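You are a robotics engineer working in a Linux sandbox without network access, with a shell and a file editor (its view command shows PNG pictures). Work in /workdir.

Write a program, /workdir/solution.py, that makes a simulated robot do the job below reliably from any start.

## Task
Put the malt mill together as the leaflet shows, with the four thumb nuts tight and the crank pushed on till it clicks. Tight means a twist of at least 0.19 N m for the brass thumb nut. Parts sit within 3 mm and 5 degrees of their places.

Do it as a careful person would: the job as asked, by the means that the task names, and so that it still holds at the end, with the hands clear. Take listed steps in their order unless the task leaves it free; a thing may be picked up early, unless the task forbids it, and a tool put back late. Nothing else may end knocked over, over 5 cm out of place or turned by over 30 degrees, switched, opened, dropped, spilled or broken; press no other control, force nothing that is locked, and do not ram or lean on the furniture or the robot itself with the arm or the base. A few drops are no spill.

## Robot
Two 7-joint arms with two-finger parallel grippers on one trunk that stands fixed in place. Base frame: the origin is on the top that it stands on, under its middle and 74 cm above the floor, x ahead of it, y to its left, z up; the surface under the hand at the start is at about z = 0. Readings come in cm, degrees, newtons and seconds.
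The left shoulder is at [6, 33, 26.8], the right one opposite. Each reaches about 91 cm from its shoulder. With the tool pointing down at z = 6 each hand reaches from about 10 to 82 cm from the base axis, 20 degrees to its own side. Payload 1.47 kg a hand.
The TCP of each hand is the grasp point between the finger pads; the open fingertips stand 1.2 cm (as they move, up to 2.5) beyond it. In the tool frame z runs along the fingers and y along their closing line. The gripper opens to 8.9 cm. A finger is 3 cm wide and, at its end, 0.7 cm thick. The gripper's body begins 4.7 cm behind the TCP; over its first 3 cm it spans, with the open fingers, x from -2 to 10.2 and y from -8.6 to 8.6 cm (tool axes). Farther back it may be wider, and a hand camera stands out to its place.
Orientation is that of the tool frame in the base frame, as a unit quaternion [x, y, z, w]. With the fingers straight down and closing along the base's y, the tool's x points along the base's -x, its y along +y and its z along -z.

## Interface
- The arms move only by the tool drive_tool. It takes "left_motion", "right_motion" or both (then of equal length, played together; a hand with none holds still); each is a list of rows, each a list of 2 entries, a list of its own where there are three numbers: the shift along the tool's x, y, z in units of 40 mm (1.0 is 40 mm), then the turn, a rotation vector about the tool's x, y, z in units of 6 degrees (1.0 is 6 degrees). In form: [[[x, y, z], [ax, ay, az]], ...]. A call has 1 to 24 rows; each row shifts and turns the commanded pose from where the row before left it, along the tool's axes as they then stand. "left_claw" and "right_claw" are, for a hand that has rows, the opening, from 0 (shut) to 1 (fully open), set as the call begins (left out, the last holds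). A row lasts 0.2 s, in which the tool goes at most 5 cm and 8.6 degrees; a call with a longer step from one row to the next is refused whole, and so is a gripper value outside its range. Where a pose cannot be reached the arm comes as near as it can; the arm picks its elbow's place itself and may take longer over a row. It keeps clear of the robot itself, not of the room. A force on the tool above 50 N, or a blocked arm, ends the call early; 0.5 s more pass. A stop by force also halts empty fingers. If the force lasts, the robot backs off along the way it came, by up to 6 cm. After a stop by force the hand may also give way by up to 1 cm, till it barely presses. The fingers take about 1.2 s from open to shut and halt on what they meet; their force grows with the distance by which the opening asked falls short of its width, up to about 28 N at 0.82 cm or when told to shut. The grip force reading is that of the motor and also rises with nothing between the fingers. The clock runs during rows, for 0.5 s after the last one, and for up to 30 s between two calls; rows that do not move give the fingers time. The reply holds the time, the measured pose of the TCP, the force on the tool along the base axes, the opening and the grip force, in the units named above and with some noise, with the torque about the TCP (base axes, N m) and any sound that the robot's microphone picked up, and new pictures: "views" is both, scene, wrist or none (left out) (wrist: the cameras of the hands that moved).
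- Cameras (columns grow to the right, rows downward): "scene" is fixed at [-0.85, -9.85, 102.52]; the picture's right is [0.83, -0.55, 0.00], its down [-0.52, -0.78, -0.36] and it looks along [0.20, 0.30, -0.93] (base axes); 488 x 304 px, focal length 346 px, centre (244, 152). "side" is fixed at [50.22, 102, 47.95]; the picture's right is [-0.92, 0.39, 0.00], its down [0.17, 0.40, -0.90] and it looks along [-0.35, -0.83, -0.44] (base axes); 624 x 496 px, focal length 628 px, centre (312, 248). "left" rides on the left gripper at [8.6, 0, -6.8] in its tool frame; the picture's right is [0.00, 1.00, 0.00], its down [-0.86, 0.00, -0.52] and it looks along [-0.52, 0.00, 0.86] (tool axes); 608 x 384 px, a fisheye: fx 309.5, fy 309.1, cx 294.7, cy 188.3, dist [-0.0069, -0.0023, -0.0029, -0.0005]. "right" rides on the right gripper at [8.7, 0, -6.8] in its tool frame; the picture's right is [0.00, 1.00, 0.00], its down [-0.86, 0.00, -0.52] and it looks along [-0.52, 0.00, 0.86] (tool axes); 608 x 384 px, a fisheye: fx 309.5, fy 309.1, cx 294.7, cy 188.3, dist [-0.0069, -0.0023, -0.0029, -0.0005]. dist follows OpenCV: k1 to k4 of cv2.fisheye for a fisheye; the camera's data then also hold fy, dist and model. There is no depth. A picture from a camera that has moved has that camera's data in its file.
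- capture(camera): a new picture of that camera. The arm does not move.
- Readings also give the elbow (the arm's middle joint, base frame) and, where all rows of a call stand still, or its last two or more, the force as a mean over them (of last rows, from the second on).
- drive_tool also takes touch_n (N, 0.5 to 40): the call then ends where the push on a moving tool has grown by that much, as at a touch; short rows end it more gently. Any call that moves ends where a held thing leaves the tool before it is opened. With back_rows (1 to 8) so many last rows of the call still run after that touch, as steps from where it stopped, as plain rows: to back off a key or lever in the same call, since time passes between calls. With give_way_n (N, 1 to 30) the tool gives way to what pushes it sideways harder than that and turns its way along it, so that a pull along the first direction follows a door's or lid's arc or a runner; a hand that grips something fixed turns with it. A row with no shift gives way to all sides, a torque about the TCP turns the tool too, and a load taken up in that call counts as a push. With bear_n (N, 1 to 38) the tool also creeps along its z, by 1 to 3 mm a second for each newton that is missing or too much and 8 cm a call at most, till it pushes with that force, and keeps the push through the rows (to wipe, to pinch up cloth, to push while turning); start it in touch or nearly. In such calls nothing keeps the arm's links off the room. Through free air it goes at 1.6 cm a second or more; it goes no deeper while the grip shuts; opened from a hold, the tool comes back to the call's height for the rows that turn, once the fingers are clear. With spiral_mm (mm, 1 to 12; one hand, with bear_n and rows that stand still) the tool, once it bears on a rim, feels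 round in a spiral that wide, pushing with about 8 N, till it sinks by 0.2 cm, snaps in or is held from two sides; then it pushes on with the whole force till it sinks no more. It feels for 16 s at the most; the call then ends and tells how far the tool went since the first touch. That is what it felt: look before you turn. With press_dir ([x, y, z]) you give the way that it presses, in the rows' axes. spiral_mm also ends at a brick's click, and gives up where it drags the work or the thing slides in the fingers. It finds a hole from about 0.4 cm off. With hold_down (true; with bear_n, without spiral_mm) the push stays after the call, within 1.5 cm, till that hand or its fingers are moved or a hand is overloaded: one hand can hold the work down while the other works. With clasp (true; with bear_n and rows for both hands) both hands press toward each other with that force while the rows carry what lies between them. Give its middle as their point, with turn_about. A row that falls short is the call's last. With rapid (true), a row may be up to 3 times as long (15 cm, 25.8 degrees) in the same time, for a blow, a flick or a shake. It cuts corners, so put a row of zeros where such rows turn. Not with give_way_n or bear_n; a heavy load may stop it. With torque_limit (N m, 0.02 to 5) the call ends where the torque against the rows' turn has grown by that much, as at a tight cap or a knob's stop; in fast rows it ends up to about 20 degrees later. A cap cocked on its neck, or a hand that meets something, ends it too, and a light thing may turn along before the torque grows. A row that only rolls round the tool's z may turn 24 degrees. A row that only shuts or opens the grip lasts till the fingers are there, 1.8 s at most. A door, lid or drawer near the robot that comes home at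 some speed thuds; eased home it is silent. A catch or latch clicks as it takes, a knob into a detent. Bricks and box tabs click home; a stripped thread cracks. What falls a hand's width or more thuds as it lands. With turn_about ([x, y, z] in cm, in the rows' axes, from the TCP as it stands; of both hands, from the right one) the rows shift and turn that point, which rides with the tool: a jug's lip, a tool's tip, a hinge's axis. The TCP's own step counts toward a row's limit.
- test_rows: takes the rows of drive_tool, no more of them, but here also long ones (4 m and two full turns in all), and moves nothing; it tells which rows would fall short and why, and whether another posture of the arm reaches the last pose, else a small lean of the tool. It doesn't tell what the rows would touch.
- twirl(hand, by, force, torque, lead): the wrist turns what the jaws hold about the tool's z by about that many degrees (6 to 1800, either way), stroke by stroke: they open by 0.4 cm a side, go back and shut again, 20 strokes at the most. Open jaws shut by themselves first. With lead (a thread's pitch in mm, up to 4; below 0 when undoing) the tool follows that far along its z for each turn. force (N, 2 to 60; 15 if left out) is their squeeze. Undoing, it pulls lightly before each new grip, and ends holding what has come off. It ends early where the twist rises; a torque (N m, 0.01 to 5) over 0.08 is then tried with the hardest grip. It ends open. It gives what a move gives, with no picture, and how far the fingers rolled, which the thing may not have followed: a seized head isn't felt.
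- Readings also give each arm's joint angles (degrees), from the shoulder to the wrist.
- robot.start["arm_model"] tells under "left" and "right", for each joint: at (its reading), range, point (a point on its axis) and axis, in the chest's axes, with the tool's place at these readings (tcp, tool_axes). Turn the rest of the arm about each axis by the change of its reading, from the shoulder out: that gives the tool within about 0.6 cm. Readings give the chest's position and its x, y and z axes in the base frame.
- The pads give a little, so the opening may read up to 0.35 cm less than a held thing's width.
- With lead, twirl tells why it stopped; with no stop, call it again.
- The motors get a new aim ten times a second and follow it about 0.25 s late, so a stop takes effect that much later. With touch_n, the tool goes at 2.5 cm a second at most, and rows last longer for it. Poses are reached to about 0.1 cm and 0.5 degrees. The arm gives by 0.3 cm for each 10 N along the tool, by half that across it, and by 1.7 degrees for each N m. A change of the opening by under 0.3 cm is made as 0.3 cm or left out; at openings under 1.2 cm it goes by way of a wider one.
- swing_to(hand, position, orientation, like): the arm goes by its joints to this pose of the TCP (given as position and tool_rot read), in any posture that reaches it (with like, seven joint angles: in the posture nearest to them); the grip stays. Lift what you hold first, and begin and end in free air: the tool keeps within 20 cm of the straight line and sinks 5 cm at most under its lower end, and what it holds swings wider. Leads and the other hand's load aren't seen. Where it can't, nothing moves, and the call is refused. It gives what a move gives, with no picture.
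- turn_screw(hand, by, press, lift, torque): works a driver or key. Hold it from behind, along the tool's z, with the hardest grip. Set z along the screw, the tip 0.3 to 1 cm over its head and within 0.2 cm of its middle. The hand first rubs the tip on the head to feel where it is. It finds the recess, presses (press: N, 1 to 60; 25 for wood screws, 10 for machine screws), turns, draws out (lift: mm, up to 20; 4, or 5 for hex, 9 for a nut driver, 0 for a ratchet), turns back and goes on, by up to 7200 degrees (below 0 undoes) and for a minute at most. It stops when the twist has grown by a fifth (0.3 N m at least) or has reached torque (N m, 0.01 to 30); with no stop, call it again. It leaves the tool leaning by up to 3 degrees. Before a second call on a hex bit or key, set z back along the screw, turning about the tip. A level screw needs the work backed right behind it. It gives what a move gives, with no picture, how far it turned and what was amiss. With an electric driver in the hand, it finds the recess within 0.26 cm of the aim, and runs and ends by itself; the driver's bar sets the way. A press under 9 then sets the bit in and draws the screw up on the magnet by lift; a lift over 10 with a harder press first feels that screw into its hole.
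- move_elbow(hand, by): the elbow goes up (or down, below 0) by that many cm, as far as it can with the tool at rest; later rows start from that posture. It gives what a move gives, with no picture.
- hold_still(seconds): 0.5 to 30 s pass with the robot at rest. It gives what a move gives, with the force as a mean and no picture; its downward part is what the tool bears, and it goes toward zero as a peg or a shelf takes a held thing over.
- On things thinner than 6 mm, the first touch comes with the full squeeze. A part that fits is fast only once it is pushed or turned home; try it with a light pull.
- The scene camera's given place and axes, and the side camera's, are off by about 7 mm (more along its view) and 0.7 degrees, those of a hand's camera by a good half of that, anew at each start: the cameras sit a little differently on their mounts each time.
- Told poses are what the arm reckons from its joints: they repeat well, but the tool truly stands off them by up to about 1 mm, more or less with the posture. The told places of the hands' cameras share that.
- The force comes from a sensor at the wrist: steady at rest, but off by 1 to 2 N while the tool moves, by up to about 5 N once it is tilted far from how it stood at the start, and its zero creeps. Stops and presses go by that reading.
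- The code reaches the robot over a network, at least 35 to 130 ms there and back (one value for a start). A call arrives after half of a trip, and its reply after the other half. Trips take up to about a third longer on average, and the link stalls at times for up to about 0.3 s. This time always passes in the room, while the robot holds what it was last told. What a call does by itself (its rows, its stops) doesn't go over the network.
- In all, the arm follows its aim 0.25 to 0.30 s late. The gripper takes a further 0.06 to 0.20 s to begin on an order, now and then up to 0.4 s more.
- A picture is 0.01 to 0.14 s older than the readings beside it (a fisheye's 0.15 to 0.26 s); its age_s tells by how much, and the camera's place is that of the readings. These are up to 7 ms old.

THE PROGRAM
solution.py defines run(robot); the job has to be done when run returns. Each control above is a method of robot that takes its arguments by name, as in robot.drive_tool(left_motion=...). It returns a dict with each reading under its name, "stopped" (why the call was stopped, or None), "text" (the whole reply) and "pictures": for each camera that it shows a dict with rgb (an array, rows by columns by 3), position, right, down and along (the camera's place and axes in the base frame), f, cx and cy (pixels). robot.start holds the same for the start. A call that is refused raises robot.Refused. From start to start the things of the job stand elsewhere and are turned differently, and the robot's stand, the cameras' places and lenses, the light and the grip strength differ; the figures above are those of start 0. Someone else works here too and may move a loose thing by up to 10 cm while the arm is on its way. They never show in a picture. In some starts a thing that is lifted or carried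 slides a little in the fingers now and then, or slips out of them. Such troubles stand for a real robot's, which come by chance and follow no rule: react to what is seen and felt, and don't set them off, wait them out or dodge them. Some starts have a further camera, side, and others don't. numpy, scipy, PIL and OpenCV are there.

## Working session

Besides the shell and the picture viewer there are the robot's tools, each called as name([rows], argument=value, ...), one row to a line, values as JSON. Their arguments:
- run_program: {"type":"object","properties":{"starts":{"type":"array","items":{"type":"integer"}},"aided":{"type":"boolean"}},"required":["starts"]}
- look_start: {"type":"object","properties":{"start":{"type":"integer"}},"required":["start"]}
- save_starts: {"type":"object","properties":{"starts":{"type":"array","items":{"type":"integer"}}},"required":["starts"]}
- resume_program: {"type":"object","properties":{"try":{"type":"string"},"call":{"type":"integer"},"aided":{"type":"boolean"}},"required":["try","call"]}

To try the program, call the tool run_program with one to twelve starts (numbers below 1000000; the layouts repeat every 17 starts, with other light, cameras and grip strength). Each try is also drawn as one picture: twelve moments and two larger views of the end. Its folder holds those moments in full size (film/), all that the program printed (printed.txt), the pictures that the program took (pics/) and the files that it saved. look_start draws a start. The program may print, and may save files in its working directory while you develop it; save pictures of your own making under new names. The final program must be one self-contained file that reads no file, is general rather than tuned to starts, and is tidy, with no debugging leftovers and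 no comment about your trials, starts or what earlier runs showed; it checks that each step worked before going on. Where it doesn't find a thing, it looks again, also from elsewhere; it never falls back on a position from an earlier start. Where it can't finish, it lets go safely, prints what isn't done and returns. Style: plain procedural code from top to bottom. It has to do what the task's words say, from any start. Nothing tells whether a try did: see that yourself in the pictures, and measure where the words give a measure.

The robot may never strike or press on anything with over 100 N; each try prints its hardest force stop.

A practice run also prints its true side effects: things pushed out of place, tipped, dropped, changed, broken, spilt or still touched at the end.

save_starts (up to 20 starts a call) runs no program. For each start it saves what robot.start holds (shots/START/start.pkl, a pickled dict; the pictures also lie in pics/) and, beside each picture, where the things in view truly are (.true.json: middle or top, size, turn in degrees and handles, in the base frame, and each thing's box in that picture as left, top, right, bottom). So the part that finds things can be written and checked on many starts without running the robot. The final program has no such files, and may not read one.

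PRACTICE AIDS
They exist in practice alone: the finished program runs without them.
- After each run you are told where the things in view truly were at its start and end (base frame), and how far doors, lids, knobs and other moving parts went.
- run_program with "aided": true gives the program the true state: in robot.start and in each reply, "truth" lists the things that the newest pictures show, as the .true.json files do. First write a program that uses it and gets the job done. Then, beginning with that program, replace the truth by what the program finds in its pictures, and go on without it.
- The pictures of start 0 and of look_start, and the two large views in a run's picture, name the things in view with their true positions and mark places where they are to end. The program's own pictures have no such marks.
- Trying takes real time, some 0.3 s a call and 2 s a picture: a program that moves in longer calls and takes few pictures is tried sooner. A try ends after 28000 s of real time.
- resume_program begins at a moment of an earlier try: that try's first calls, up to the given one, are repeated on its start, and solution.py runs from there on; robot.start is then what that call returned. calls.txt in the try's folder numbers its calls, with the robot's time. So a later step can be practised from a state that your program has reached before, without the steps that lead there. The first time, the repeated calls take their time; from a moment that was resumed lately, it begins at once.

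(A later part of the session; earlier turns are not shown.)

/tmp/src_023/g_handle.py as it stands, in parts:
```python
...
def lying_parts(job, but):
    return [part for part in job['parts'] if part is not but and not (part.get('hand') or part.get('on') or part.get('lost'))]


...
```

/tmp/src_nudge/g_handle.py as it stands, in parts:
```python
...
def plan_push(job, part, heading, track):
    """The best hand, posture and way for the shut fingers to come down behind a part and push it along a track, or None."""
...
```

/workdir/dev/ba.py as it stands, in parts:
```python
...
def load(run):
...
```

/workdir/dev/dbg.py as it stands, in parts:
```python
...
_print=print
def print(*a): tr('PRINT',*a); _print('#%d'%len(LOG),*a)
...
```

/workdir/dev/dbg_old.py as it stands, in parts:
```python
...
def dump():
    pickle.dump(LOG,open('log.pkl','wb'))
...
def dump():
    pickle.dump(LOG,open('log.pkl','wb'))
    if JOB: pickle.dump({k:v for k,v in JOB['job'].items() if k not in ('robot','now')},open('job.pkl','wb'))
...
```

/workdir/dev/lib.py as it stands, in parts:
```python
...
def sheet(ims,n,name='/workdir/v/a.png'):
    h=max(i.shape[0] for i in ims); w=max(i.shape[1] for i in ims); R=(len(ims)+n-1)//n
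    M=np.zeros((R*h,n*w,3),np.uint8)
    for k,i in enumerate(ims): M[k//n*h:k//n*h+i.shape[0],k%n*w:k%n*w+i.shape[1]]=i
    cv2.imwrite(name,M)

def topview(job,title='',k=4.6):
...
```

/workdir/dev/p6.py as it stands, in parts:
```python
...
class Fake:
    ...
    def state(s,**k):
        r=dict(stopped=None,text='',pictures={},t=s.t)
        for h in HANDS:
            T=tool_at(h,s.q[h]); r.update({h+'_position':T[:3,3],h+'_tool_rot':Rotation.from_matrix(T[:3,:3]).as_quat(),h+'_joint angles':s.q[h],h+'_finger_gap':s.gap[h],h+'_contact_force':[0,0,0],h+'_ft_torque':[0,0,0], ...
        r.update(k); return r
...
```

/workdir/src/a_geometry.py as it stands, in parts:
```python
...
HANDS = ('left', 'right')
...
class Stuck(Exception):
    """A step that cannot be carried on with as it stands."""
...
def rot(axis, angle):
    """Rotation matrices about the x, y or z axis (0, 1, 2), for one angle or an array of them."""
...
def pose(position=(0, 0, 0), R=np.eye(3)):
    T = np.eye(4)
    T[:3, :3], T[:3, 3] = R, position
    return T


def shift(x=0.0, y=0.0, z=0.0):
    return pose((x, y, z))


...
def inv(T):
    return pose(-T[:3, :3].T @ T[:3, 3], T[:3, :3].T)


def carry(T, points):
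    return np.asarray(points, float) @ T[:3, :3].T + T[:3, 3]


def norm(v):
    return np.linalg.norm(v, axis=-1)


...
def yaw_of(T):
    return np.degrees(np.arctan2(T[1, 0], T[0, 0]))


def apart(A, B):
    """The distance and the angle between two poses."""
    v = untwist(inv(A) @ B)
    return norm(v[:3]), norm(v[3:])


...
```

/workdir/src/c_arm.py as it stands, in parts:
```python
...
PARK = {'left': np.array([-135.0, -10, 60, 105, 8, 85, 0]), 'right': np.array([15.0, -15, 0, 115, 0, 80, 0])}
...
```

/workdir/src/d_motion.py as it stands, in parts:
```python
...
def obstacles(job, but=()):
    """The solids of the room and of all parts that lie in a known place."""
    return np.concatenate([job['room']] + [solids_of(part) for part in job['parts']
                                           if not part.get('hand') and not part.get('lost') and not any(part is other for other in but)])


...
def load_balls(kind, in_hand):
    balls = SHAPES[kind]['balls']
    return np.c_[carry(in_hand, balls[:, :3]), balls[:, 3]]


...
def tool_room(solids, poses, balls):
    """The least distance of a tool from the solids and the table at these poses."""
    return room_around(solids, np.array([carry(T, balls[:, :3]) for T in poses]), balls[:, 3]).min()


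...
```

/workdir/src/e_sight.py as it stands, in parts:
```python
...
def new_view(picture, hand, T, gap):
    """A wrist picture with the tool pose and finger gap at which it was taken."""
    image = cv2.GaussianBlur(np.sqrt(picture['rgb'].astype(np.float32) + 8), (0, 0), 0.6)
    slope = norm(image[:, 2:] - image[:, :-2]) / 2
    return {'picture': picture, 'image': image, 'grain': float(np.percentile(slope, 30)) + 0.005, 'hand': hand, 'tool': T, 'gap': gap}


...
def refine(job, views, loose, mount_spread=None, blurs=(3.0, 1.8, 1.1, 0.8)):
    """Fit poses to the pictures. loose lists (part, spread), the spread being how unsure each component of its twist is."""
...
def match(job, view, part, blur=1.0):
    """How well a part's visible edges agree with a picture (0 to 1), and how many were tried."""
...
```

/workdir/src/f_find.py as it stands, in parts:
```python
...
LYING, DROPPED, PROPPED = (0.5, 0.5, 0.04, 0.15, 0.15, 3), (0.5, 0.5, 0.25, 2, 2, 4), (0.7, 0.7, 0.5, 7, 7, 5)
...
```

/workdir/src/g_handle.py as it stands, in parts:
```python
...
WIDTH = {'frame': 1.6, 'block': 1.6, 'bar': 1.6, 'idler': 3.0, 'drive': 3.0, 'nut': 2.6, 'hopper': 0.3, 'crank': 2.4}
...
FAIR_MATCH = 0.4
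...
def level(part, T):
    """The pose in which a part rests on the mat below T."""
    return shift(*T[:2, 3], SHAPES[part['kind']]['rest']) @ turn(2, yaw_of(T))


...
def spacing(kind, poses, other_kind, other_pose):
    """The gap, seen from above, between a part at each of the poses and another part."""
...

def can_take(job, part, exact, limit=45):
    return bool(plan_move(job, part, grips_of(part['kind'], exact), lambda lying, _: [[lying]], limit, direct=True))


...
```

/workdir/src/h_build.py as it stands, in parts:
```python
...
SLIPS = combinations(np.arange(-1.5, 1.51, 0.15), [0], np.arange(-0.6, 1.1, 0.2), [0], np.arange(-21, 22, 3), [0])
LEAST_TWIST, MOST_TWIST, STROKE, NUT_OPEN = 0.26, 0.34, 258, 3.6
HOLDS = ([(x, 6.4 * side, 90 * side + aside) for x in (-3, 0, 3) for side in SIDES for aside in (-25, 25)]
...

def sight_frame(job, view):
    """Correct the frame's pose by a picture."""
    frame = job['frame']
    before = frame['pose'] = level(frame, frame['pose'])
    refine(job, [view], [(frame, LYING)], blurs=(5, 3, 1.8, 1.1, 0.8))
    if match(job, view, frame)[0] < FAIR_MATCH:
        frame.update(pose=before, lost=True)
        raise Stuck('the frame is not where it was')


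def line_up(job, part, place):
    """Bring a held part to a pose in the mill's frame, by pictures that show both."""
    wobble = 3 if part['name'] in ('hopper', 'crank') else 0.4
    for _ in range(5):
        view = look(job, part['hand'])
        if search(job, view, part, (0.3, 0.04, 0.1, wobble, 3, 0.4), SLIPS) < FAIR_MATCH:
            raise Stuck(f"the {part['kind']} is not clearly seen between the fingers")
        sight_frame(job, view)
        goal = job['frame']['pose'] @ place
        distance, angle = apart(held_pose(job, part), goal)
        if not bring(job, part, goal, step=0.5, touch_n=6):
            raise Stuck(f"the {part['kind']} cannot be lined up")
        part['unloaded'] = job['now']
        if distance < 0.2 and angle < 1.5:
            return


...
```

```bash
cd /workdir; python3 - <<'E'
import re
p='src/h_build.py'; s=open(p).read()
old=s[s.index('def sight_frame'):s.index('def line_up')]
new='''def sight_frame(job, view):
    """Correct the frame's pose by a picture: only slightly, unless a larger change fits it clearly better."""
    frame, fits = job['frame'], []
    before = level(frame, frame['pose'])
    for spread, blurs, handicap in ((STANDING, (3, 1.8, 1.1, 0.8), 0), (LYING, (5, 3, 1.8, 1.1, 0.8), 0.03)):
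        frame['pose'] = before
        refine(job, [view], [(frame, spread)], blurs=blurs)
        fits.append((match(job, view, frame)[0] - handicap, frame['pose']))
    score, frame['pose'] = max(fits, key=lambda fit: fit[0])
    if score < FAIR_MATCH:
        frame.update(pose=before, lost=True)
        raise Stuck('the frame is not where it was')


'''
s=s.replace(old,new).replace("LEAST_TWIST, MOST_TWIST,","STANDING = (0.1, 0.1, 0.04, 0.15, 0.15, 0.4)\nLEAST_TWIST, MOST_TWIST,",1)
open(p,'w').write(s)
E
cat > dev/s11.py <<'E'
exec(open('/workdir/dev/lib.py').read())
R=[]
for run in sys.argv[2:]:
    L=pickle.load(open(run+'/log.pkl','rb')); mine=None
    rows=[l.split() for l in open(run+'/trace.txt') if 'match sight_frame' in l]
    for r in rows:
        n=int(r[0]); e=L[n-1]; nxt=L[n]['job'] if n<len(L) else None
        if nxt is None or not e['reply']['pictures']: continue
        h,p=[(h,p) for h,p in e['reply']['pictures'].items() if h in HANDS][0]; now=e['now']
        view=new_view(p,h,pose(now[h+'_position'],Rotation.from_quat(now[h+'_tool_rot']).as_matrix()),now[h+'_finger_gap'])
        job=dict(nxt,now=now); held=[q['kind'] for q in job['parts'] if q.get('hand')]
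        old=job['frame']['pose']; so=match(job,view,job['frame'])[0]
        job['frame']['pose']=e['job']['frame']['pose'] if mine is None else mine
        try: sight_frame(job,view); mine=job['frame']['pose']
        except Stuck: print('stuck',run,n); mine=old
        R.append(dict(run=run,n=n,held=held[0] if held else '-',old=old,new=mine,so=so,sn=match(job,view,job['frame'])[0]))
pickle.dump(R,open(sys.argv[1],'wb'))
E
A=$(ls -d runs/040_start*; ls -d runs/035_start25[6-9]); B=$(ls -d runs/032_start*; ls -d runs/035_start26*); (OMP_NUM_THREADS=1 timeout 550 python3 dev/s11.py /tmp/s9a.pkl $A &  OMP_NUM_THREADS=1 timeout 550 python3 dev/s11.py /tmp/s9b.pkl $B; wait)
cat > dev/s12.py <<'E'
exec(open('/workdir/dev/lib.py').read())
R=pickle.load(open('/tmp/s9a.pkl','rb'))+pickle.load(open('/tmp/s9b.pkl','rb'))
from collections import defaultdict
ref={}
for run in {r['run'] for r in R}:
    P=np.array([[*r['old'][:2,3],yaw_of(r['old'])] for r in R if r['run']==run and r['held'] in('nut','-')]); ref[run]=np.median(P,0)
E=defaultdict(list)
for r in R:
    err=[np.r_[norm(T[:2,3]-ref[r['run']][:2]),abs(yaw_of(T)-ref[r['run']][2])] for T in (r['old'],r['new'])]
    E[r['held']].append(err)
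    d=apart(r['old'],r['new'])
    if d[0]>0.12 or d[1]>0.5: print(r['run'],r['n'],r['held'],'%.2f %.2f'%(r['so'],r['sn']),*[e.round(2) for e in err])
for k,v in E.items():
    v=np.array(v); print(k,len(v),'rms',np.sqrt((v**2).mean(0)).round(2).tolist(),'max',v.max(0).round(2).tolist())
E
python3 dev/s12.py
```

```text
runs/040_start265 708 crank 0.81 0.80 [0.27 0.51] [0.21 0.01]
runs/040_start266 153 idler 0.55 0.61 [0.13 0.05] [0.08 0.1 ]
runs/040_start267 590 crank 0.71 0.70 [0.28 0.49] [0.15 0.44]
runs/040_start273 552 crank 0.70 0.69 [0.24 1.19] [0.19 0.33]
runs/035_start257 591 crank 0.79 0.78 [0.14 1.38] [0.07 0.53]
runs/035_start258 726 hopper 0.59 0.74 [0.17 1.7 ] [0.09 0.32]
runs/035_start258 728 hopper 0.65 0.76 [0.21 1.86] [0.07 0.12]
runs/035_start258 756 crank 0.70 0.68 [0.22 1.04] [0.14 0.03]
runs/035_start258 760 crank 0.71 0.69 [0.22 0.89] [0.25 0.15]
runs/035_start259 682 crank 0.78 0.77 [0.21 0.02] [0.05 0.12]
runs/032_start236 654 crank 0.64 0.67 [0.4  1.72] [0.08 0.47]
runs/032_start238 626 crank 0.59 0.48 [0.3  0.35] [0.05 0.17]
runs/032_start240 670 crank 0.76 0.75 [0.21 1.95] [0.04 0.43]
runs/032_start240 672 crank 0.75 0.74 [0.17 0.23] [0.09 0.27]
runs/032_start241 664 crank 0.76 0.74 [0.49 0.35] [0.07 0.5 ]
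runs/032_start241 668 crank 0.60 0.61 [0.37 0.18] [0.23 0.24]
runs/032_start243 600 crank 0.81 0.79 [0.34 0.16] [0.23 0.11]
runs/035_start260 741 hopper 0.55 0.70 [0.21 2.46] [0.07 0.02]
runs/035_start264 512 crank 0.77 0.76 [0.29 0.01] [0.16 0.03]
block 107 rms [[0.09, 0.41], [0.09, 0.41]] max [[0.24, 1.41], [0.23, 1.41]]
idler 55 rms [[0.09, 0.36], [0.08, 0.36]] max [[0.2, 1.58], [0.17, 1.58]]
drive 53 rms [[0.12, 0.36], [0.12, 0.36]] max [[0.27, 1.39], [0.27, 1.39]]
bar 104 rms [[0.08, 0.31], [0.08, 0.31]] max [[0.16, 1.44], [0.16, 1.45]]
nut 209 rms [[0.11, 0.21], [0.1, 0.21]] max [[0.33, 1.51], [0.33, 1.5]]
- 104 rms [[0.09, 0.14], [0.08, 0.13]] max [[0.22, 0.39], [0.2, 0.39]]
hopper 58 rms [[0.1, 0.55], [0.09, 0.28]] max [[0.21, 2.46], [0.19, 0.9]]
crank 60 rms [[0.22, 0.51], [0.16, 0.27]] max [[0.49, 1.95], [0.29, 0.88]]
```

```bash
cd /workdir; mkdir -p /tmp/src_042 && cp src/*.py /tmp/src_042/; cat dev/p11.py; ls fake/drop_*; cat src/d_motion.py
```

```text
# offline: recovery planning for fallen parts.  p7.py seed kind...
import sys
args=sys.argv[1:]; sys.argv=sys.argv[:1]
exec(open('/workdir/dev/p6.py').read())
import copy
def seek(job,place=None):
    for p in lost_parts(job):
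        T=p['true']; best=None
        for kind in [p['name']]+[k for k in FALLEN if FALLEN[k][0]==p['name']]:
            tilt=FALLEN[kind][1] if kind in FALLEN else np.eye(4)
            for Sy in (ALL_TURNS if p['name']=='nut' else HALF_TURNS):
                P=T@Sy@inv(tilt)
                if best is None or P[2,2]>best[0]: best=(P[2,2],kind,P)
        p.update(kind=best[1],lost=False); p['pose']=level(p,best[2]); CHAIN.append(best[1])
_lose=lose
def lose(p):
    p['true']=p['pose']@(FALLEN[p['kind']][1] if p['kind'] in FALLEN else np.eye(4)); _lose(p)
rng=np.random.default_rng(int(args[0])); N=int(args[1]); kinds=args[2:] or list(FALLEN)+['idler','drive']
os.chdir('/tmp'); _print_=_print; print=lambda *a: MIS.append(str(a[1]))
for kind in kinds:
  for n in range(N):
    S=int(rng.integers(17)); name=FALLEN[kind][0] if kind in FALLEN else kind
    last=pickle.load(open(f'/workdir/fake/{S}/last.pkl','rb'))
    R=Fake(S); R.q={h:PARK[h].copy() for h in HANDS}; LOG.clear(); TRACE.clear(); MIS=[]; CHAIN=[]
    job=last; job.update(robot=R,now=R.state()); JOB['job']=job
    order=['block','idler','drive','bar','nut','hopper','crank']
    for p in job['parts']:
        p['tried grips']=[]; p['tried places']=[]
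        if p['name'] in order and order.index(p['name'])>order.index(name):
            p.update(on=None); T=[q for q in truth_of(S) if q['kind']==p['name']]; k=[id(q) for q in job['parts'] if q['name']==p['name']].index(id(p)); p['pose']=T[k]['pose']
            if spacing('frame',job['frame']['pose'][None],p['kind'],p['pose'])[0]<2: p['pose']=shift(200,0,0)
    part=[p for p in job['parts'] if p['name']==name][-1]; seat=part['seat']; part.update(on=None,kind=kind)
    while True:
        xy=job['frame']['pose'][:2,3]+rng.normal(0,12,2); part['pose']=shift(*xy,SHAPES[kind]['rest'])@turn(2,rng.uniform(0,360))
        if 0<spacing(kind,part['pose'][None],'frame',job['frame']['pose'])[0]<2.5 and 8<xy[0]<48 and -20<xy[1]<50 and not overlaps(job,part) and min(spacing(kind,part['pose'][None],o['kind'],o['pose'])[0] for o in lying_parts(job,part))>0: break
    gapf=spacing(kind,part['pose'][None],'frame',job['frame']['pose'])[0]; P0=part['pose']
    pickle.dump({k:v for k,v in job.items() if k!='robot'},open(f'/workdir/fake/drop_{kind.replace(" ","_")}_{args[0]}_{n}.pkl','wb'))
    st=[s for s in plan_of_work() if (s[1] is mount_crank and name=='crank') or (s[1] is mount_part and s[2]==name and norm(s[3][0][:2,3]-seat[:2,3])<0.1)][0]
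    t=time.time(); ok=True
    try: st[1](job,*st[2:])
    except Stuck as e: ok=False; MIS.append(str(e))
    _print_('%-18s'%kind,n,'L%2d'%S,carry(inv(job['frame']['pose']),P0[:3,3])[:2].round(),'%4.0f'%yaw_of(inv(job['frame']['pose'])@P0),'gap %4.1f'%gapf,'ok  ' if ok else 'FAIL','takes',sum('took' in l for l in TRACE),'pushes',sum('push' in l and 'None' not in l for l in TRACE),'fake',sum('FAKE' in l for l in TRACE),CHAIN,list(dict.fromkeys(MIS)),'%.0fs'%(time.time()-t),flush=True)
fake/drop_bar_1_0.pkl
fake/drop_bar_1_1.pkl
fake/drop_bar_1_2.pkl
fake/drop_bar_1_3.pkl
fake/drop_bar_1_4.pkl
fake/drop_bar_1_5.pkl
fake/drop_bar_on_its_side_1_0.pkl
fake/drop_bar_on_its_side_1_1.pkl
fake/drop_bar_on_its_side_1_2.pkl
fake/drop_bar_on_its_side_1_3.pkl
fake/drop_bar_on_its_side_1_4.pkl
fake/drop_bar_on_its_side_1_5.pkl
fake/drop_bar_on_its_side_2_0.pkl
fake/drop_bar_on_its_side_2_1.pkl
fake/drop_bar_on_its_side_2_2.pkl
fake/drop_bar_on_its_side_2_3.pkl
fake/drop_block_1_0.pkl
fake/drop_block_1_1.pkl
fake/drop_block_1_2.pkl
fake/drop_block_1_3.pkl
fake/drop_block_1_4.pkl
fake/drop_block_1_5.pkl
fake/drop_block_on_end_1_0.pkl
fake/drop_block_on_end_1_1.pkl
fake/drop_block_on_end_1_2.pkl
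fake/drop_block_on_end_1_3.pkl
fake/drop_block_on_its_side_1_0.pkl
fake/drop_block_on_its_side_1_1.pkl
fake/drop_block_on_its_side_1_2.pkl
fake/drop_block_on_its_side_1_3.pkl
fake/drop_block_on_its_side_1_4.pkl
fake/drop_block_on_its_side_1_5.pkl
fake/drop_crank_2_0.pkl
fake/drop_crank_2_1.pkl
fake/drop_crank_2_2.pkl
fake/drop_crank_2_3.pkl
fake/drop_crank_2_4.pkl
fake/drop_crank_2_5.pkl
fake/drop_drive_1_0.pkl
fake/drop_drive_1_1.pkl
fake/drop_drive_1_2.pkl
fake/drop_drive_1_3.pkl
fake/drop_drive_1_4.pkl
fake/drop_drive_1_5.pkl
fake/drop_drive_2_0.pkl
fake/drop_drive_2_1.pkl
fake/drop_drive_2_2.pkl
fake/drop_drive_2_3.pkl
fake/drop_drive_2_4.pkl
fake/drop_drive_2_5.pkl
fake/drop_hopper_on_end_2_0.pkl
fake/drop_hopper_on_end_2_1.pkl
fake/drop_hopper_on_end_2_2.pkl
fake/drop_hopper_on_end_2_3.pkl
fake/drop_hopper_on_its_side_2_0.pkl
fake/drop_hopper_on_its_side_2_1.pkl
fake/drop_hopper_on_its_side_2_2.pkl
fake/drop_hopper_on_its_side_2_3.pkl
fake/drop_idler_1_0.pkl
fake/drop_idler_1_1.pkl
fake/drop_idler_1_2.pkl
fake/drop_idler_1_3.pkl
fake/drop_idler_1_4.pkl
fake/drop_idler_1_5.pkl
fake/drop_idler_2_0.pkl
fake/drop_idler_2_1.pkl
fake/drop_idler_2_2.pkl
fake/drop_idler_2_3.pkl
fake/drop_idler_2_4.pkl
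fake/drop_idler_2_5.pkl
fake/drop_nut_2_0.pkl
fake/drop_nut_2_1.pkl
fake/drop_nut_2_2.pkl
fake/drop_nut_2_3.pkl
fake/drop_nut_2_4.pkl
fake/drop_nut_2_5.pkl
fake/drop_nut_on_its_rim_1_0.pkl
fake/drop_nut_on_its_rim_1_1.pkl
fake/drop_nut_on_its_rim_1_2.pkl
fake/drop_nut_on_its_rim_1_3.pkl
fake/drop_nut_on_its_rim_1_4.pkl
fake/drop_nut_on_its_rim_1_5.pkl
fake/drop_nut_on_its_rim_1_6.pkl
fake/drop_nut_on_its_rim_1_7.pkl
fake/drop_nut_on_its_rim_1_8.pkl
fake/drop_nut_on_its_rim_1_9.pkl
fake/drop_overturned_block_1_0.pkl
fake/drop_overturned_block_1_1.pkl
fake/drop_overturned_block_1_2.pkl
fake/drop_overturned_block_1_3.pkl
fake/drop_overturned_crank_2_0.pkl
fake/drop_overturned_crank_2_1.pkl
fake/drop_overturned_crank_2_2.pkl
fake/drop_overturned_crank_2_3.pkl
fake/drop_overturned_crank_2_4.pkl
fake/drop_overturned_crank_2_5.pkl
fake/drop_overturned_hopper_2_0.pkl
fake/drop_overturned_hopper_2_1.pkl
fake/drop_overturned_hopper_2_2.pkl
fake/drop_overturned_hopper_2_3.pkl
fake/drop_overturned_hopper_2_4.pkl
fake/drop_overturned_hopper_2_5.pkl
fake/drop_overturned_nut_1_0.pkl
fake/drop_overturned_nut_1_1.pkl
fake/drop_overturned_nut_1_2.pkl
fake/drop_overturned_nut_1_3.pkl
fake/drop_overturned_nut_1_4.pkl
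fake/drop_overturned_nut_1_5.pkl
fake/drop_overturned_nut_1_6.pkl
fake/drop_overturned_nut_1_7.pkl
fake/drop_overturned_nut_1_8.pkl
fake/drop_overturned_nut_1_9.pkl
fake/drop_overturned_nut_2_0.pkl
fake/drop_overturned_nut_2_1.pkl
fake/drop_overturned_nut_2_2.pkl
fake/drop_overturned_nut_2_3.pkl
fake/drop_overturned_nut_2_4.pkl
fake/drop_overturned_nut_2_5.pkl
fake/drop_tipped_nut_1_0.pkl
fake/drop_tipped_nut_1_1.pkl
fake/drop_tipped_nut_1_2.pkl
fake/drop_tipped_nut_1_3.pkl
fake/drop_tipped_nut_1_4.pkl
fake/drop_tipped_nut_1_5.pkl
fake/drop_tipped_nut_1_6.pkl
fake/drop_tipped_nut_1_7.pkl
fake/drop_tipped_nut_1_8.pkl
fake/drop_tipped_nut_1_9.pkl
fake/drop_tipped_nut_2_0.pkl
fake/drop_tipped_nut_2_1.pkl
fake/drop_tipped_nut_2_2.pkl
fake/drop_tipped_nut_2_3.pkl
fake/drop_tipped_nut_2_4.pkl
fake/drop_tipped_nut_2_5.pkl
# ---------------------------------------------------------------- readings and free space

def call(job, control, **arguments):
    """Use one of the robot's controls and keep its readings."""
    reply = getattr(job['robot'], control)(**arguments)
    if 'left_position' in reply:
        job['now'] = reply
    return reply


def tool(job, hand):
    now = job['now']
    return pose(now[hand + '_position'], Rotation.from_quat(now[hand + '_tool_rot']).as_matrix())


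def joints(job, hand):
    return np.array(job['now'][hand + '_joint angles'])


def gap_of(job, hand):
    return job['now'][hand + '_finger_gap']


def pose_of(part):
    return part['on']['pose'] @ part['seat'] if part.get('on') else part['pose']


def solids_of(part):
    return moved(pose_of(part), SHAPES[part['kind']]['solids'])


def obstacles(job, but=()):
    """The solids of the room and of all parts that lie in a known place."""
    return np.concatenate([job['room']] + [solids_of(part) for part in job['parts']
                                           if not part.get('hand') and not part.get('lost') and not any(part is other for other in but)])


def things(job):
    """The solids of all that stands on the mat."""
    return obstacles(dict(job, room=POSTS))


def lying_parts(job, but):
    return [part for part in job['parts'] if part is not but and not (part.get('hand') or part.get('on') or part.get('lost'))]


def held_by(job, hand):
    return next((part for part in job['parts'] if part.get('hand') == hand), None)


def load_balls(kind, in_hand):
    balls = SHAPES[kind]['balls']
    return np.c_[carry(in_hand, balls[:, :3]), balls[:, 3]]


def tool_balls(job, hand):
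    """The balls of a gripper as it stands and of what it holds."""
    balls, part = gripper_balls(gap_of(job, hand)), held_by(job, hand)
    return np.concatenate([balls, load_balls(part['kind'], part['in hand'])]) if part else balls


def room_around(solids, centres, radii):
    """The least distance of balls from the solids and the table, for each posture."""
    distance = np.minimum(distance_to(solids, centres).min(-1), centres[..., 2] + 0.3)
    return (distance - radii).min(-1)


def arm_room(job, hand, Q, balls, other_q=None):
    """How far an arm's links keep from the room, and the arm with its tool from the robot's own guard zone."""
    other = OTHER[hand]
    centres, radii = robot_balls(hand, Q, balls)
    others, other_radii = robot_balls(other, joints(job, other) if other_q is None else other_q, tool_balls(job, other))
    links = slice(6, len(ARM_BALLS))
    return np.min([room_around(obstacles(job), centres[:, links], radii[links]),
                   ball_gap(centres[:, 6:], radii[6:], others, other_radii) - 1.3,
                   ball_gap(centres[:, WRIST], radii[WRIST], centres[:, TRUNK], radii[TRUNK]) - 1.3], 0)


def awkwardness(hand, Q):
    """A cost that prefers a high elbow, a straight wrist and joints far from their limits."""
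    origins, _ = forward(hand, Q)
    return (0.5 * (56 - origins[:, 3, 2]) + 0.03 * abs(Q[:, 4]) + 0.05 * np.maximum(abs(Q[:, 2]) - 80, 0)
            + 0.4 * np.maximum(25 - joint_room(Q), 0) + 0.3 * np.maximum(50 - Q[:, 3], 0) + 0.2 * np.maximum(15 - abs(Q[:, 5]), 0))


def best_posture(job, hand, poses, balls, other_q=None, need=1.0):
    """The posture at the first pose from which the arm passes best through the others, and its cost."""
    Q = inverse(hand, poses[0])
    if not len(Q):
        return None, np.inf
    room = arm_room(job, hand, Q, balls, other_q)
    cost = awkwardness(hand, Q) + 0.015 * abs(Q - joints(job, hand)).sum(1) + 2 * np.maximum(4 - room, 0)
    cost[room < need] = np.inf
    for _ in range(6):
        k = np.argmin(cost)
        if np.isinf(cost[k]):
            break
        path = Q[k][None]
        for goal in poses[1:]:
            leg = follow(hand, path[-1], goal)
            if leg is None:
                break
            path = np.concatenate([path, leg[1:]])
        else:
            least = arm_room(job, hand, path, balls, other_q).min()
            if least >= need:
                return Q[k], cost[k] + awkwardness(hand, path[-1:])[0] + 2 * max(4 - least, 0)
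        cost[abs(Q - Q[k]).max(1) < 25] = np.inf
    return None, np.inf


# ---------------------------------------------------------------- moving

def find_path(job, hand, goal, margin):
    """Postures between which the arm can swing to the goal and keep this margin from everything, or None.

    Unless the margin is the least, a held part takes no detour beyond the mat."""
    start, balls, solids = joints(job, hand), tool_balls(job, hand), obstacles(job)
    ends = np.array([start, goal])

    def rooms(Q):
        centres, radii = robot_balls(hand, Q, balls)
        return np.array([room_around(solids, centres[:, len(ARM_BALLS):], radii[len(ARM_BALLS):]), arm_room(job, hand, Q, balls)])

    at_ends = rooms(ends)
    at_ends = at_ends - 0.25 * abs(at_ends) - 0.05

    def free(a, b):
        Q = np.linspace(a, b, int(abs(b - a).max() / 2) + 2)
        need = (at_ends[:, None] + 0.05 * norm(Q[:, None] - ends)).min(-1).clip(None, [[max(margin, 1.5)], [margin]])
        return all((rooms(Q[some]) >= need[:, some]).all() for some in (slice(1, None, 6), slice(None)))

    if free(start, goal):
        return [goal]
    for rise in (6, 12, 20):
        lifted = [follow(hand, q, shift(z=rise) @ tool_at(hand, q)) for q in ends]
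        a, b = [q if path is None else path[-1] for q, path in zip(ends, lifted)]
        for path in ([start, a, goal], [start, b, goal], [start, a, b, goal]):
            if all(free(*leg) for leg in zip(path, path[1:])):
                return path[1:]
    trees, random = [[[start]], [[goal]]], np.random.default_rng(int(job['now']['t']))
    top = forward(hand, ends)[0][:, 7, 2].max()
    for attempt in range(int(1200 / margin)):
        aim = start + (goal - start) * random.random(7) + random.normal(0, 15 + attempt * margin / 15, 7)
        T = tool_at(hand, aim)
        astray = margin > 1 and held_by(job, hand) and (T[0, 3] < 5 or T[1, 3] > job['mat end'] - 5)
        if astray or not is_usable(aim) or T[2, 2] > -0.3 or T[2, 3] > top + 5 + attempt * margin / 20:
            continue
        grown = []
        for tree in trees:
            branch = min(tree, key=lambda path: norm(path[-1] - aim))
            for q in (aim, branch[-1] + 25 * unit(aim - branch[-1])):
                if is_usable(q) and free(branch[-1], q):
                    tree.append(branch + [q])
                    grown += [tree[-1]] if q is aim else []
                    break
        if len(grown) == 2:
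            rest, path = grown[0] + grown[1][-2::-1], []
            while len(rest) > 1:
                rest = rest[next(k for k in range(len(rest) - 1, 0, -1) if k == 1 or free(rest[0], rest[k])):]
                path.append(rest[0])
            return path
    return None


def swing(job, hand, start, goal):
    """Go straight through joint space. Where the robot will not do that in one swing, go in halves, and glide the shortest."""
    track = forward(hand, np.linspace(start, goal, 12))[0][:, 7]
    bulge, sag = norm(track - np.linspace(track[0], track[-1], 12)).max(), track[[0, -1], 2].min() - track[:, 2].min()
    T = tool_at(hand, goal)
    if bulge < 12 and sag < 1.5:
        try:
            return not call(job, 'swing_to', hand=hand, position=T[:3, 3].tolist(), like=goal.tolist(),
                            orientation=Rotation.from_matrix(T[:3, :3]).as_quat().tolist())['stopped']
        except job['robot'].Refused:
            if abs(goal - start).max() < 20:
                return follow(hand, joints(job, hand), T) is not None and glide(job, hand, T)
    return swing(job, hand, start, (start + goal) / 2) and swing(job, hand, (start + goal) / 2, goal)


def travel(job, hand, goal):
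    path = find_path(job, hand, goal, 3.0) or find_path(job, hand, goal, 1.8) or find_path(job, hand, goal, 0.8)
    if not path:
        raise Stuck(f'no free way for the {hand} arm')
    for q in path:
        if not swing(job, hand, joints(job, hand), q):
            raise Stuck(job['now']['stopped'] or f'the {hand} arm cannot go its way')


def motion(hand, rows):
    """Rows of (shift in cm, turn in degrees) along the tool's axes, as the robot takes them."""
    return {hand + '_motion': [[(v[:3] / 4).tolist(), (v[3:] / 6).tolist()] for v in rows]}


def drive(job, hand, rows, **options):
    return call(job, 'drive_tool', **motion(hand, rows), **options)


def rows_to(job, hand, goal, step):
    start = tool(job, hand)
    length, angle = apart(start, goal)
    count = int(max(length / step, angle / 6)) + 1
    poses = [between(start, goal, k / count) for k in range(count + 1)]
    return [untwist(inv(a) @ b) for a, b in zip(poses, poses[1:])]


def can_reach(job, hand, goal):
    return 'fall short' not in call(job, 'test_rows', **motion(hand, rows_to(job, hand, goal, 2.0)[:24]))['text']


def glide(job, hand, goal, step=2.0, **options):
    """Move the tool along a straight line; tells whether it got there without being stopped."""
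    rows = rows_to(job, hand, goal, step)
    for k in range(0, len(rows), 24):
        reply = drive(job, hand, rows[k:k + 24], **options)
        if reply['stopped'] or 'out of reach' in reply['text']:
            return False
    return True


def set_gap(job, hand, gap):
    drive(job, hand, [np.zeros(6)], **{hand + '_claw': float(np.clip(gap / FULL_GAP, 0, 1))})
    return gap_of(job, hand)


def park(job, hand):
    """Swing an arm out of the way; the other one goes first if it bars the way."""
    if abs(joints(job, hand) - PARK[hand]).max() > 12:
        if not find_path(job, hand, PARK[hand], 0.8):
            travel(job, OTHER[hand], PARK[OTHER[hand]])
        travel(job, hand, PARK[hand])


def tool_room(solids, poses, balls):
    """The least distance of a tool from the solids and the table at these poses."""
    return room_around(solids, np.array([carry(T, balls[:, :3]) for T in poses]), balls[:, 3]).min()


def go_to_any(job, hand, choices):
    """Swing the tool to the handiest of several (pose, penalty) choices in free air."""
    balls, solids = tool_balls(job, hand), obstacles(job)
    reachable = [(*best_posture(job, hand, [T], balls), penalty) for T, penalty in choices if tool_room(solids, [T], balls) > 2]
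    reachable = [choice for choice in reachable if choice[0] is not None]
    if not reachable:
        raise Stuck(f'out of reach of the {hand} arm')
    travel(job, hand, min(reachable, key=lambda choice: choice[1] + choice[2])[0])
```

```bash
cd /workdir; cp /tmp/src_nudge/g_handle.py src/g_handle.py; cat > dev/p12.py <<'E'
import sys
args=sys.argv[1:]; sys.argv=sys.argv[:1]
exec(open('/workdir/dev/p6.py').read())
ims=[]
for name in args:
    job=pickle.load(open(f'/workdir/fake/drop_{name}.pkl','rb')); R=Fake(0); R.q={h:PARK[h].copy() for h in HANDS}; job.update(robot=R,now=R.state()); JOB['job']=job
    kind=name.rsplit('_',2)[0].replace('_',' ')
    part=min((p for p in lying_parts(job,None) if p['kind']==kind),key=lambda p:spacing(kind,p['pose'][None],'frame',job['frame']['pose'])[0])
    here,others=part['pose'],obstacles(job,[part]); F=job['frame']['pose']; out=[]
    for length in (4,8):
      row=''
      for heading in range(0,360,30):
        track=[shift(*rot(2,heading)@(d,0,0)) for d in range(length+2)]
        part['pose']=track[length]@here
        c='x' if not part['pose'][0,3]>min(here[0,3],8) else 'r' if not tool_room(others,track[1:],load_balls(part['kind'],here))>-0.2 else 't' if not can_take(job,part,exact=False) else None
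        part['pose']=here
        row+=c or ('OK' if plan_push(job,part,heading,track) else 'p'); row+=' '
      out.append(row)
    _print(name,carry(inv(F),here[:3,3]).round(1),'%.0f'%yaw_of(inv(F)@here),'can_take',can_take(job,part,exact=False,limit=60),out,flush=True)
    ims.append(topview(job,name))
sheet(ims,3)
E
OMP_NUM_THREADS=1 timeout 500 python3 dev/p12.py block_1_1 block_1_2 block_1_3 bar_1_1 bar_on_its_side_1_1 nut_2_2 overturned_nut_2_0 tipped_nut_2_2
```

```text
block_1_1 [ -1.2 -11.3   0. ] -98 can_take True ['r r r t p p p p r r r r ', 'r r r t p r p r r r r r ']
Traceback (most recent call last):
  File "/workdir/dev/p12.py", line 20, in <module>
    ims.append(topview(job,name))
               ^^^^^^^
NameError: name 'topview' is not defined
```

View /workdir/v/a.png

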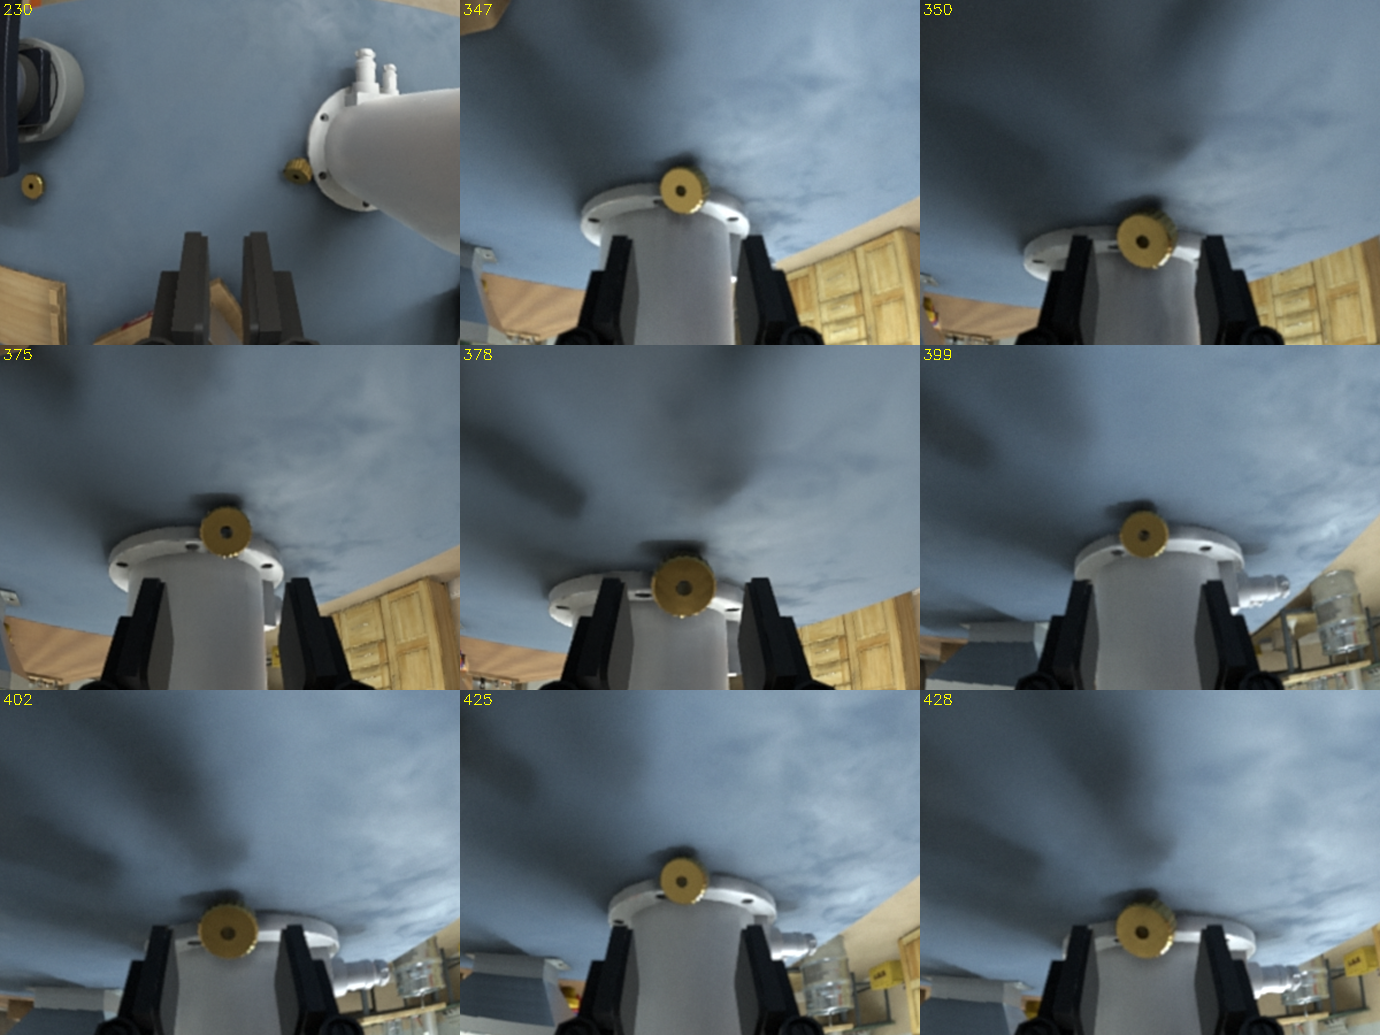

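```bash
cd /workdir; python3 - <<'E'
s=open('dev/p12.py').read()
s=s.replace("ims=[]\n","ims=[]\nsrc=open('/workdir/dev/lib.py').read(); exec(src[src.index('def sheet'):src.index('_LIGHT={}')])\n")
open('dev/p12.py','w').write(s)
E
OMP_NUM_THREADS=1 timeout 500 python3 dev/p12.py block_1_1 block_1_2 block_1_3 bar_1_1 bar_on_its_side_1_1 nut_2_2 overturned_nut_2_0 tipped_nut_2_2
```

```text
block_1_1 [ -1.2 -11.3   0. ] -98 can_take True ['r r r t p p p p r r r r ', 'r r r t p r p r r r r r ']
block_1_2 [10.4  1.7  0. ] 7 can_take False ['p r r r r r r r r r r r ', 'p r r r r r r r r r r r ']
block_1_3 [-12.1   0.1   0. ] 8 can_take False ['r p r r r p p p r r r r ', 'r r r r r r p p r r r r ']
bar_1_1 [  7.5 -14.    0. ] 154 can_take False ['t r r r p p p r r r r r ', 't r r r p p r r r r r r ']
bar_on_its_side_1_1 [-11.9  -5.2   0.8] 142 can_take False ['r r r t t r p p p r r r ', 'r r r t r r r p p r r r ']
Traceback (most recent call last):
  File "/workdir/dev/p12.py", line 21, in <module>
    ims.append(topview(job,name))
               ~~~~~~~^^^^^^^^^^
  File "<string>", line 14, in topview
KeyError: 'bar on its side'
```

```bash
cd /workdir; grep -l "slipped\|left the tool" runs/0{1[89],2[0-7],3[1-5],40}_start*/printed.txt 2>/dev/null | while read f; do d=$(dirname $f); [ -f $d/log.pkl ] && echo $d; done > /tmp/slipruns; wc -l /tmp/slipruns; cat > dev/s13.py <<'E'
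exec(open('/workdir/dev/lib.py').read())
for run in open('/tmp/slipruns').read().split():
    if '/023_' in run: continue
    L=pickle.load(open(run+'/log.pkl','rb')); since=None
    for k,e in enumerate(L):
        held=[p for p in e['job']['parts'] if p.get('hand')]
        if not held: since=None; continue
        p=held[0]; h=p['hand']; now=e['now']
        if since is None: since=(k,now['t'],np.array(L[k-1]['now'][h+'_position']),L[k-1]['now']['t']); done=False
        lost='left the tool' in (e['reply'].get('stopped') or '') or now[h+'_finger_gap']<0.4*WIDTH.get(p['kind'],1) and p['kind']!='hopper'
        if lost and not done:
            done=True; P=np.array(now[h+'_position']); F=e['job']['frame']['pose']
            print(run[5:],k,p['kind'],e['control'],'call',k-since[0],'dt %.1f'%(now['t']-since[3]),'moved',(P-since[2]).round(0),'in frame',carry(inv(F),P).round(0),flush=True)
E
timeout 550 python3 dev/s13.py
```

```text
10 /tmp/slipruns
018_start103 35 frame drive_tool call 1 dt 2.3 moved [ 1. -1.  4.] in frame [ 7. -1. 11.]
018_start103 458 nut drive_tool call 24 dt 31.7 moved [0. 0. 4.] in frame [-14.  14.   7.]
022_start126 696 crank swing_to call 1 dt 2.9 moved [3. 9. 9.] in frame [25.  3. 12.]
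022_start126 718 crank drive_tool call 0 dt 1.5 moved [ 0. -2.  7.] in frame [29. -1. 10.]
032_start240 84 block drive_tool call 0 dt 1.2 moved [ 2. -0.  6.] in frame [-12.  26.   9.]
032_start242 61 block drive_tool call 0 dt 1.6 moved [ 1. -1.  7.] in frame [-13. -17.  10.]
032_start242 162 block drive_tool call 0 dt 1.5 moved [1. 2. 7.] in frame [ 40. -15.  10.]
032_start242 314 bar drive_tool call 0 dt 1.4 moved [-0. -0.  7.] in frame [10. 11. 10.]
035_start250 80 block drive_tool call 0 dt 1.4 moved [0. 2. 7.] in frame [-38.   6.  10.]
035_start250 151 block on end swing_to call 2 dt 6.9 moved [-12.  16.  20.] in frame [-59.   9.  31.]
035_start251 173 bar drive_tool call 0 dt 1.6 moved [-0.  0.  7.] in frame [-15.  17.  10.]
035_start251 551 hopper drive_tool call 0 dt 1.5 moved [ 0. -0.  7.] in frame [-41.  17.  18.]
035_start258 151 idler drive_tool call 0 dt 1.3 moved [0. 0. 7.] in frame [ 17. -16.  11.]
035_start258 272 nut drive_tool call 0 dt 1.7 moved [0. 0. 7.] in frame [23. -9. 10.]
035_start258 292 nut swing_to call 1 dt 2.9 moved [ 1.  7. 15.] in frame [ -6. -12.  18.]
035_start258 357 nut swing_to call 1 dt 2.2 moved [-0. -0.  7.] in frame [-6. 22. 10.]
035_start258 397 tipped nut drive_tool call 0 dt 1.2 moved [-0. -0.  3.] in frame [  4. -11.   6.]
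040_start261 294 nut drive_tool call 0 dt 1.4 moved [0. 0. 7.] in frame [22.  7. 10.]
040_start267 259 nut drive_tool call 1 dt 1.4 moved [0. 0. 1.] in frame [  1. -24.   4.]
040_start267 524 hopper drive_tool call 0 dt 1.6 moved [0. 0. 7.] in frame [-21.  24.  18.]
040_start272 60 block drive_tool call 0 dt 1.8 moved [3. 2. 6.] in frame [-20.   6.   9.]
```

```bash
cd /workdir; python3 - <<'E'
s=open('dev/p12.py').read()
s=s.replace("for length in (4,8):","for length in (4,8,12,16):").replace("for heading in range(0,360,30):","for heading in yaw_of(F)+np.arange(0,360,30):")
s=s.replace("ims.append(topview(job,name))","k=part['kind']; ims.append(topview(job,name))")
s=s.replace("exec(src[src.index('def sheet'):src.index('_LIGHT={}')])","exec(src[src.index('def sheet'):src.index('_LIGHT={}')].replace(\"col[p['kind']]\",\"col[p['name']]\"))")
open('dev/p12.py','w').write(s)
E
OMP_NUM_THREADS=1 timeout 500 python3 dev/p12.py block_1_1 block_1_2 block_1_3 bar_1_1 bar_on_its_side_1_1 nut_2_2 overturned_nut_2_0 tipped_nut_2_2
```

```text
block_1_1 [ -1.2 -11.3   0. ] -98 can_take True ['r r r r r r p p p p p r ', 'r r r r r r p p p r r r ', 'r r r r r r p r r r r r ', 'r r r r r r p r x x r r ']
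block_1_2 [10.4  1.7  0. ] 7 can_take False ['r r r OK r r r r r r r r ', 'r r r p r r r r r r r r ', 'r r r r r r r r r r r r ', 'r r r r r r r r r r r r ']
block_1_3 [-12.1   0.1   0. ] 8 can_take False ['r r r p r r r p p p r r ', 'r r r r r r r r p p r r ', 'r r r r r r r r t p r r ', 'r r r r r r r r x p r r ']
bar_1_1 [  7.5 -14.    0. ] 154 can_take False ['r r t r r r p p p r r r ', 'r r t r r r p p r r r r ', 'r r r r r r p p r r r r ', 'r r r r r r p x x x r r ']
bar_on_its_side_1_1 [-11.9  -5.2   0.8] 142 can_take False ['r r r r r t t r p p p r ', 'r r r r r t r r r p p r ', 'r r r r r p r x x x p r ', 'r r r r r t r x x x p r ']
nut_2_2 [-10.9  -5.3   0. ] 131 can_take False ['r r r p p p p p p p r r ', 'r r r p p p p p p p r r ', 'r r r p p p p r x x r r ', 'r r r p p p r x x x r r ']
overturned_nut_2_0 [ 7.4 -9.2  1.7] -91 can_take False ['r r r r r r r r r r r r ', 'r r r r r r r r r r r r ', 'r r r r r r r r r r r r ', 'r r r r r r r r r r r r ']
tipped_nut_2_2 [-9.6  2.7  0.6] -121 can_take False ['r r r t p p p p t t r r ', 'r r r p p p p t t t r r ', 'r r r p p p r r p p r r ', 'r r r p p p r x x p r r ']
```

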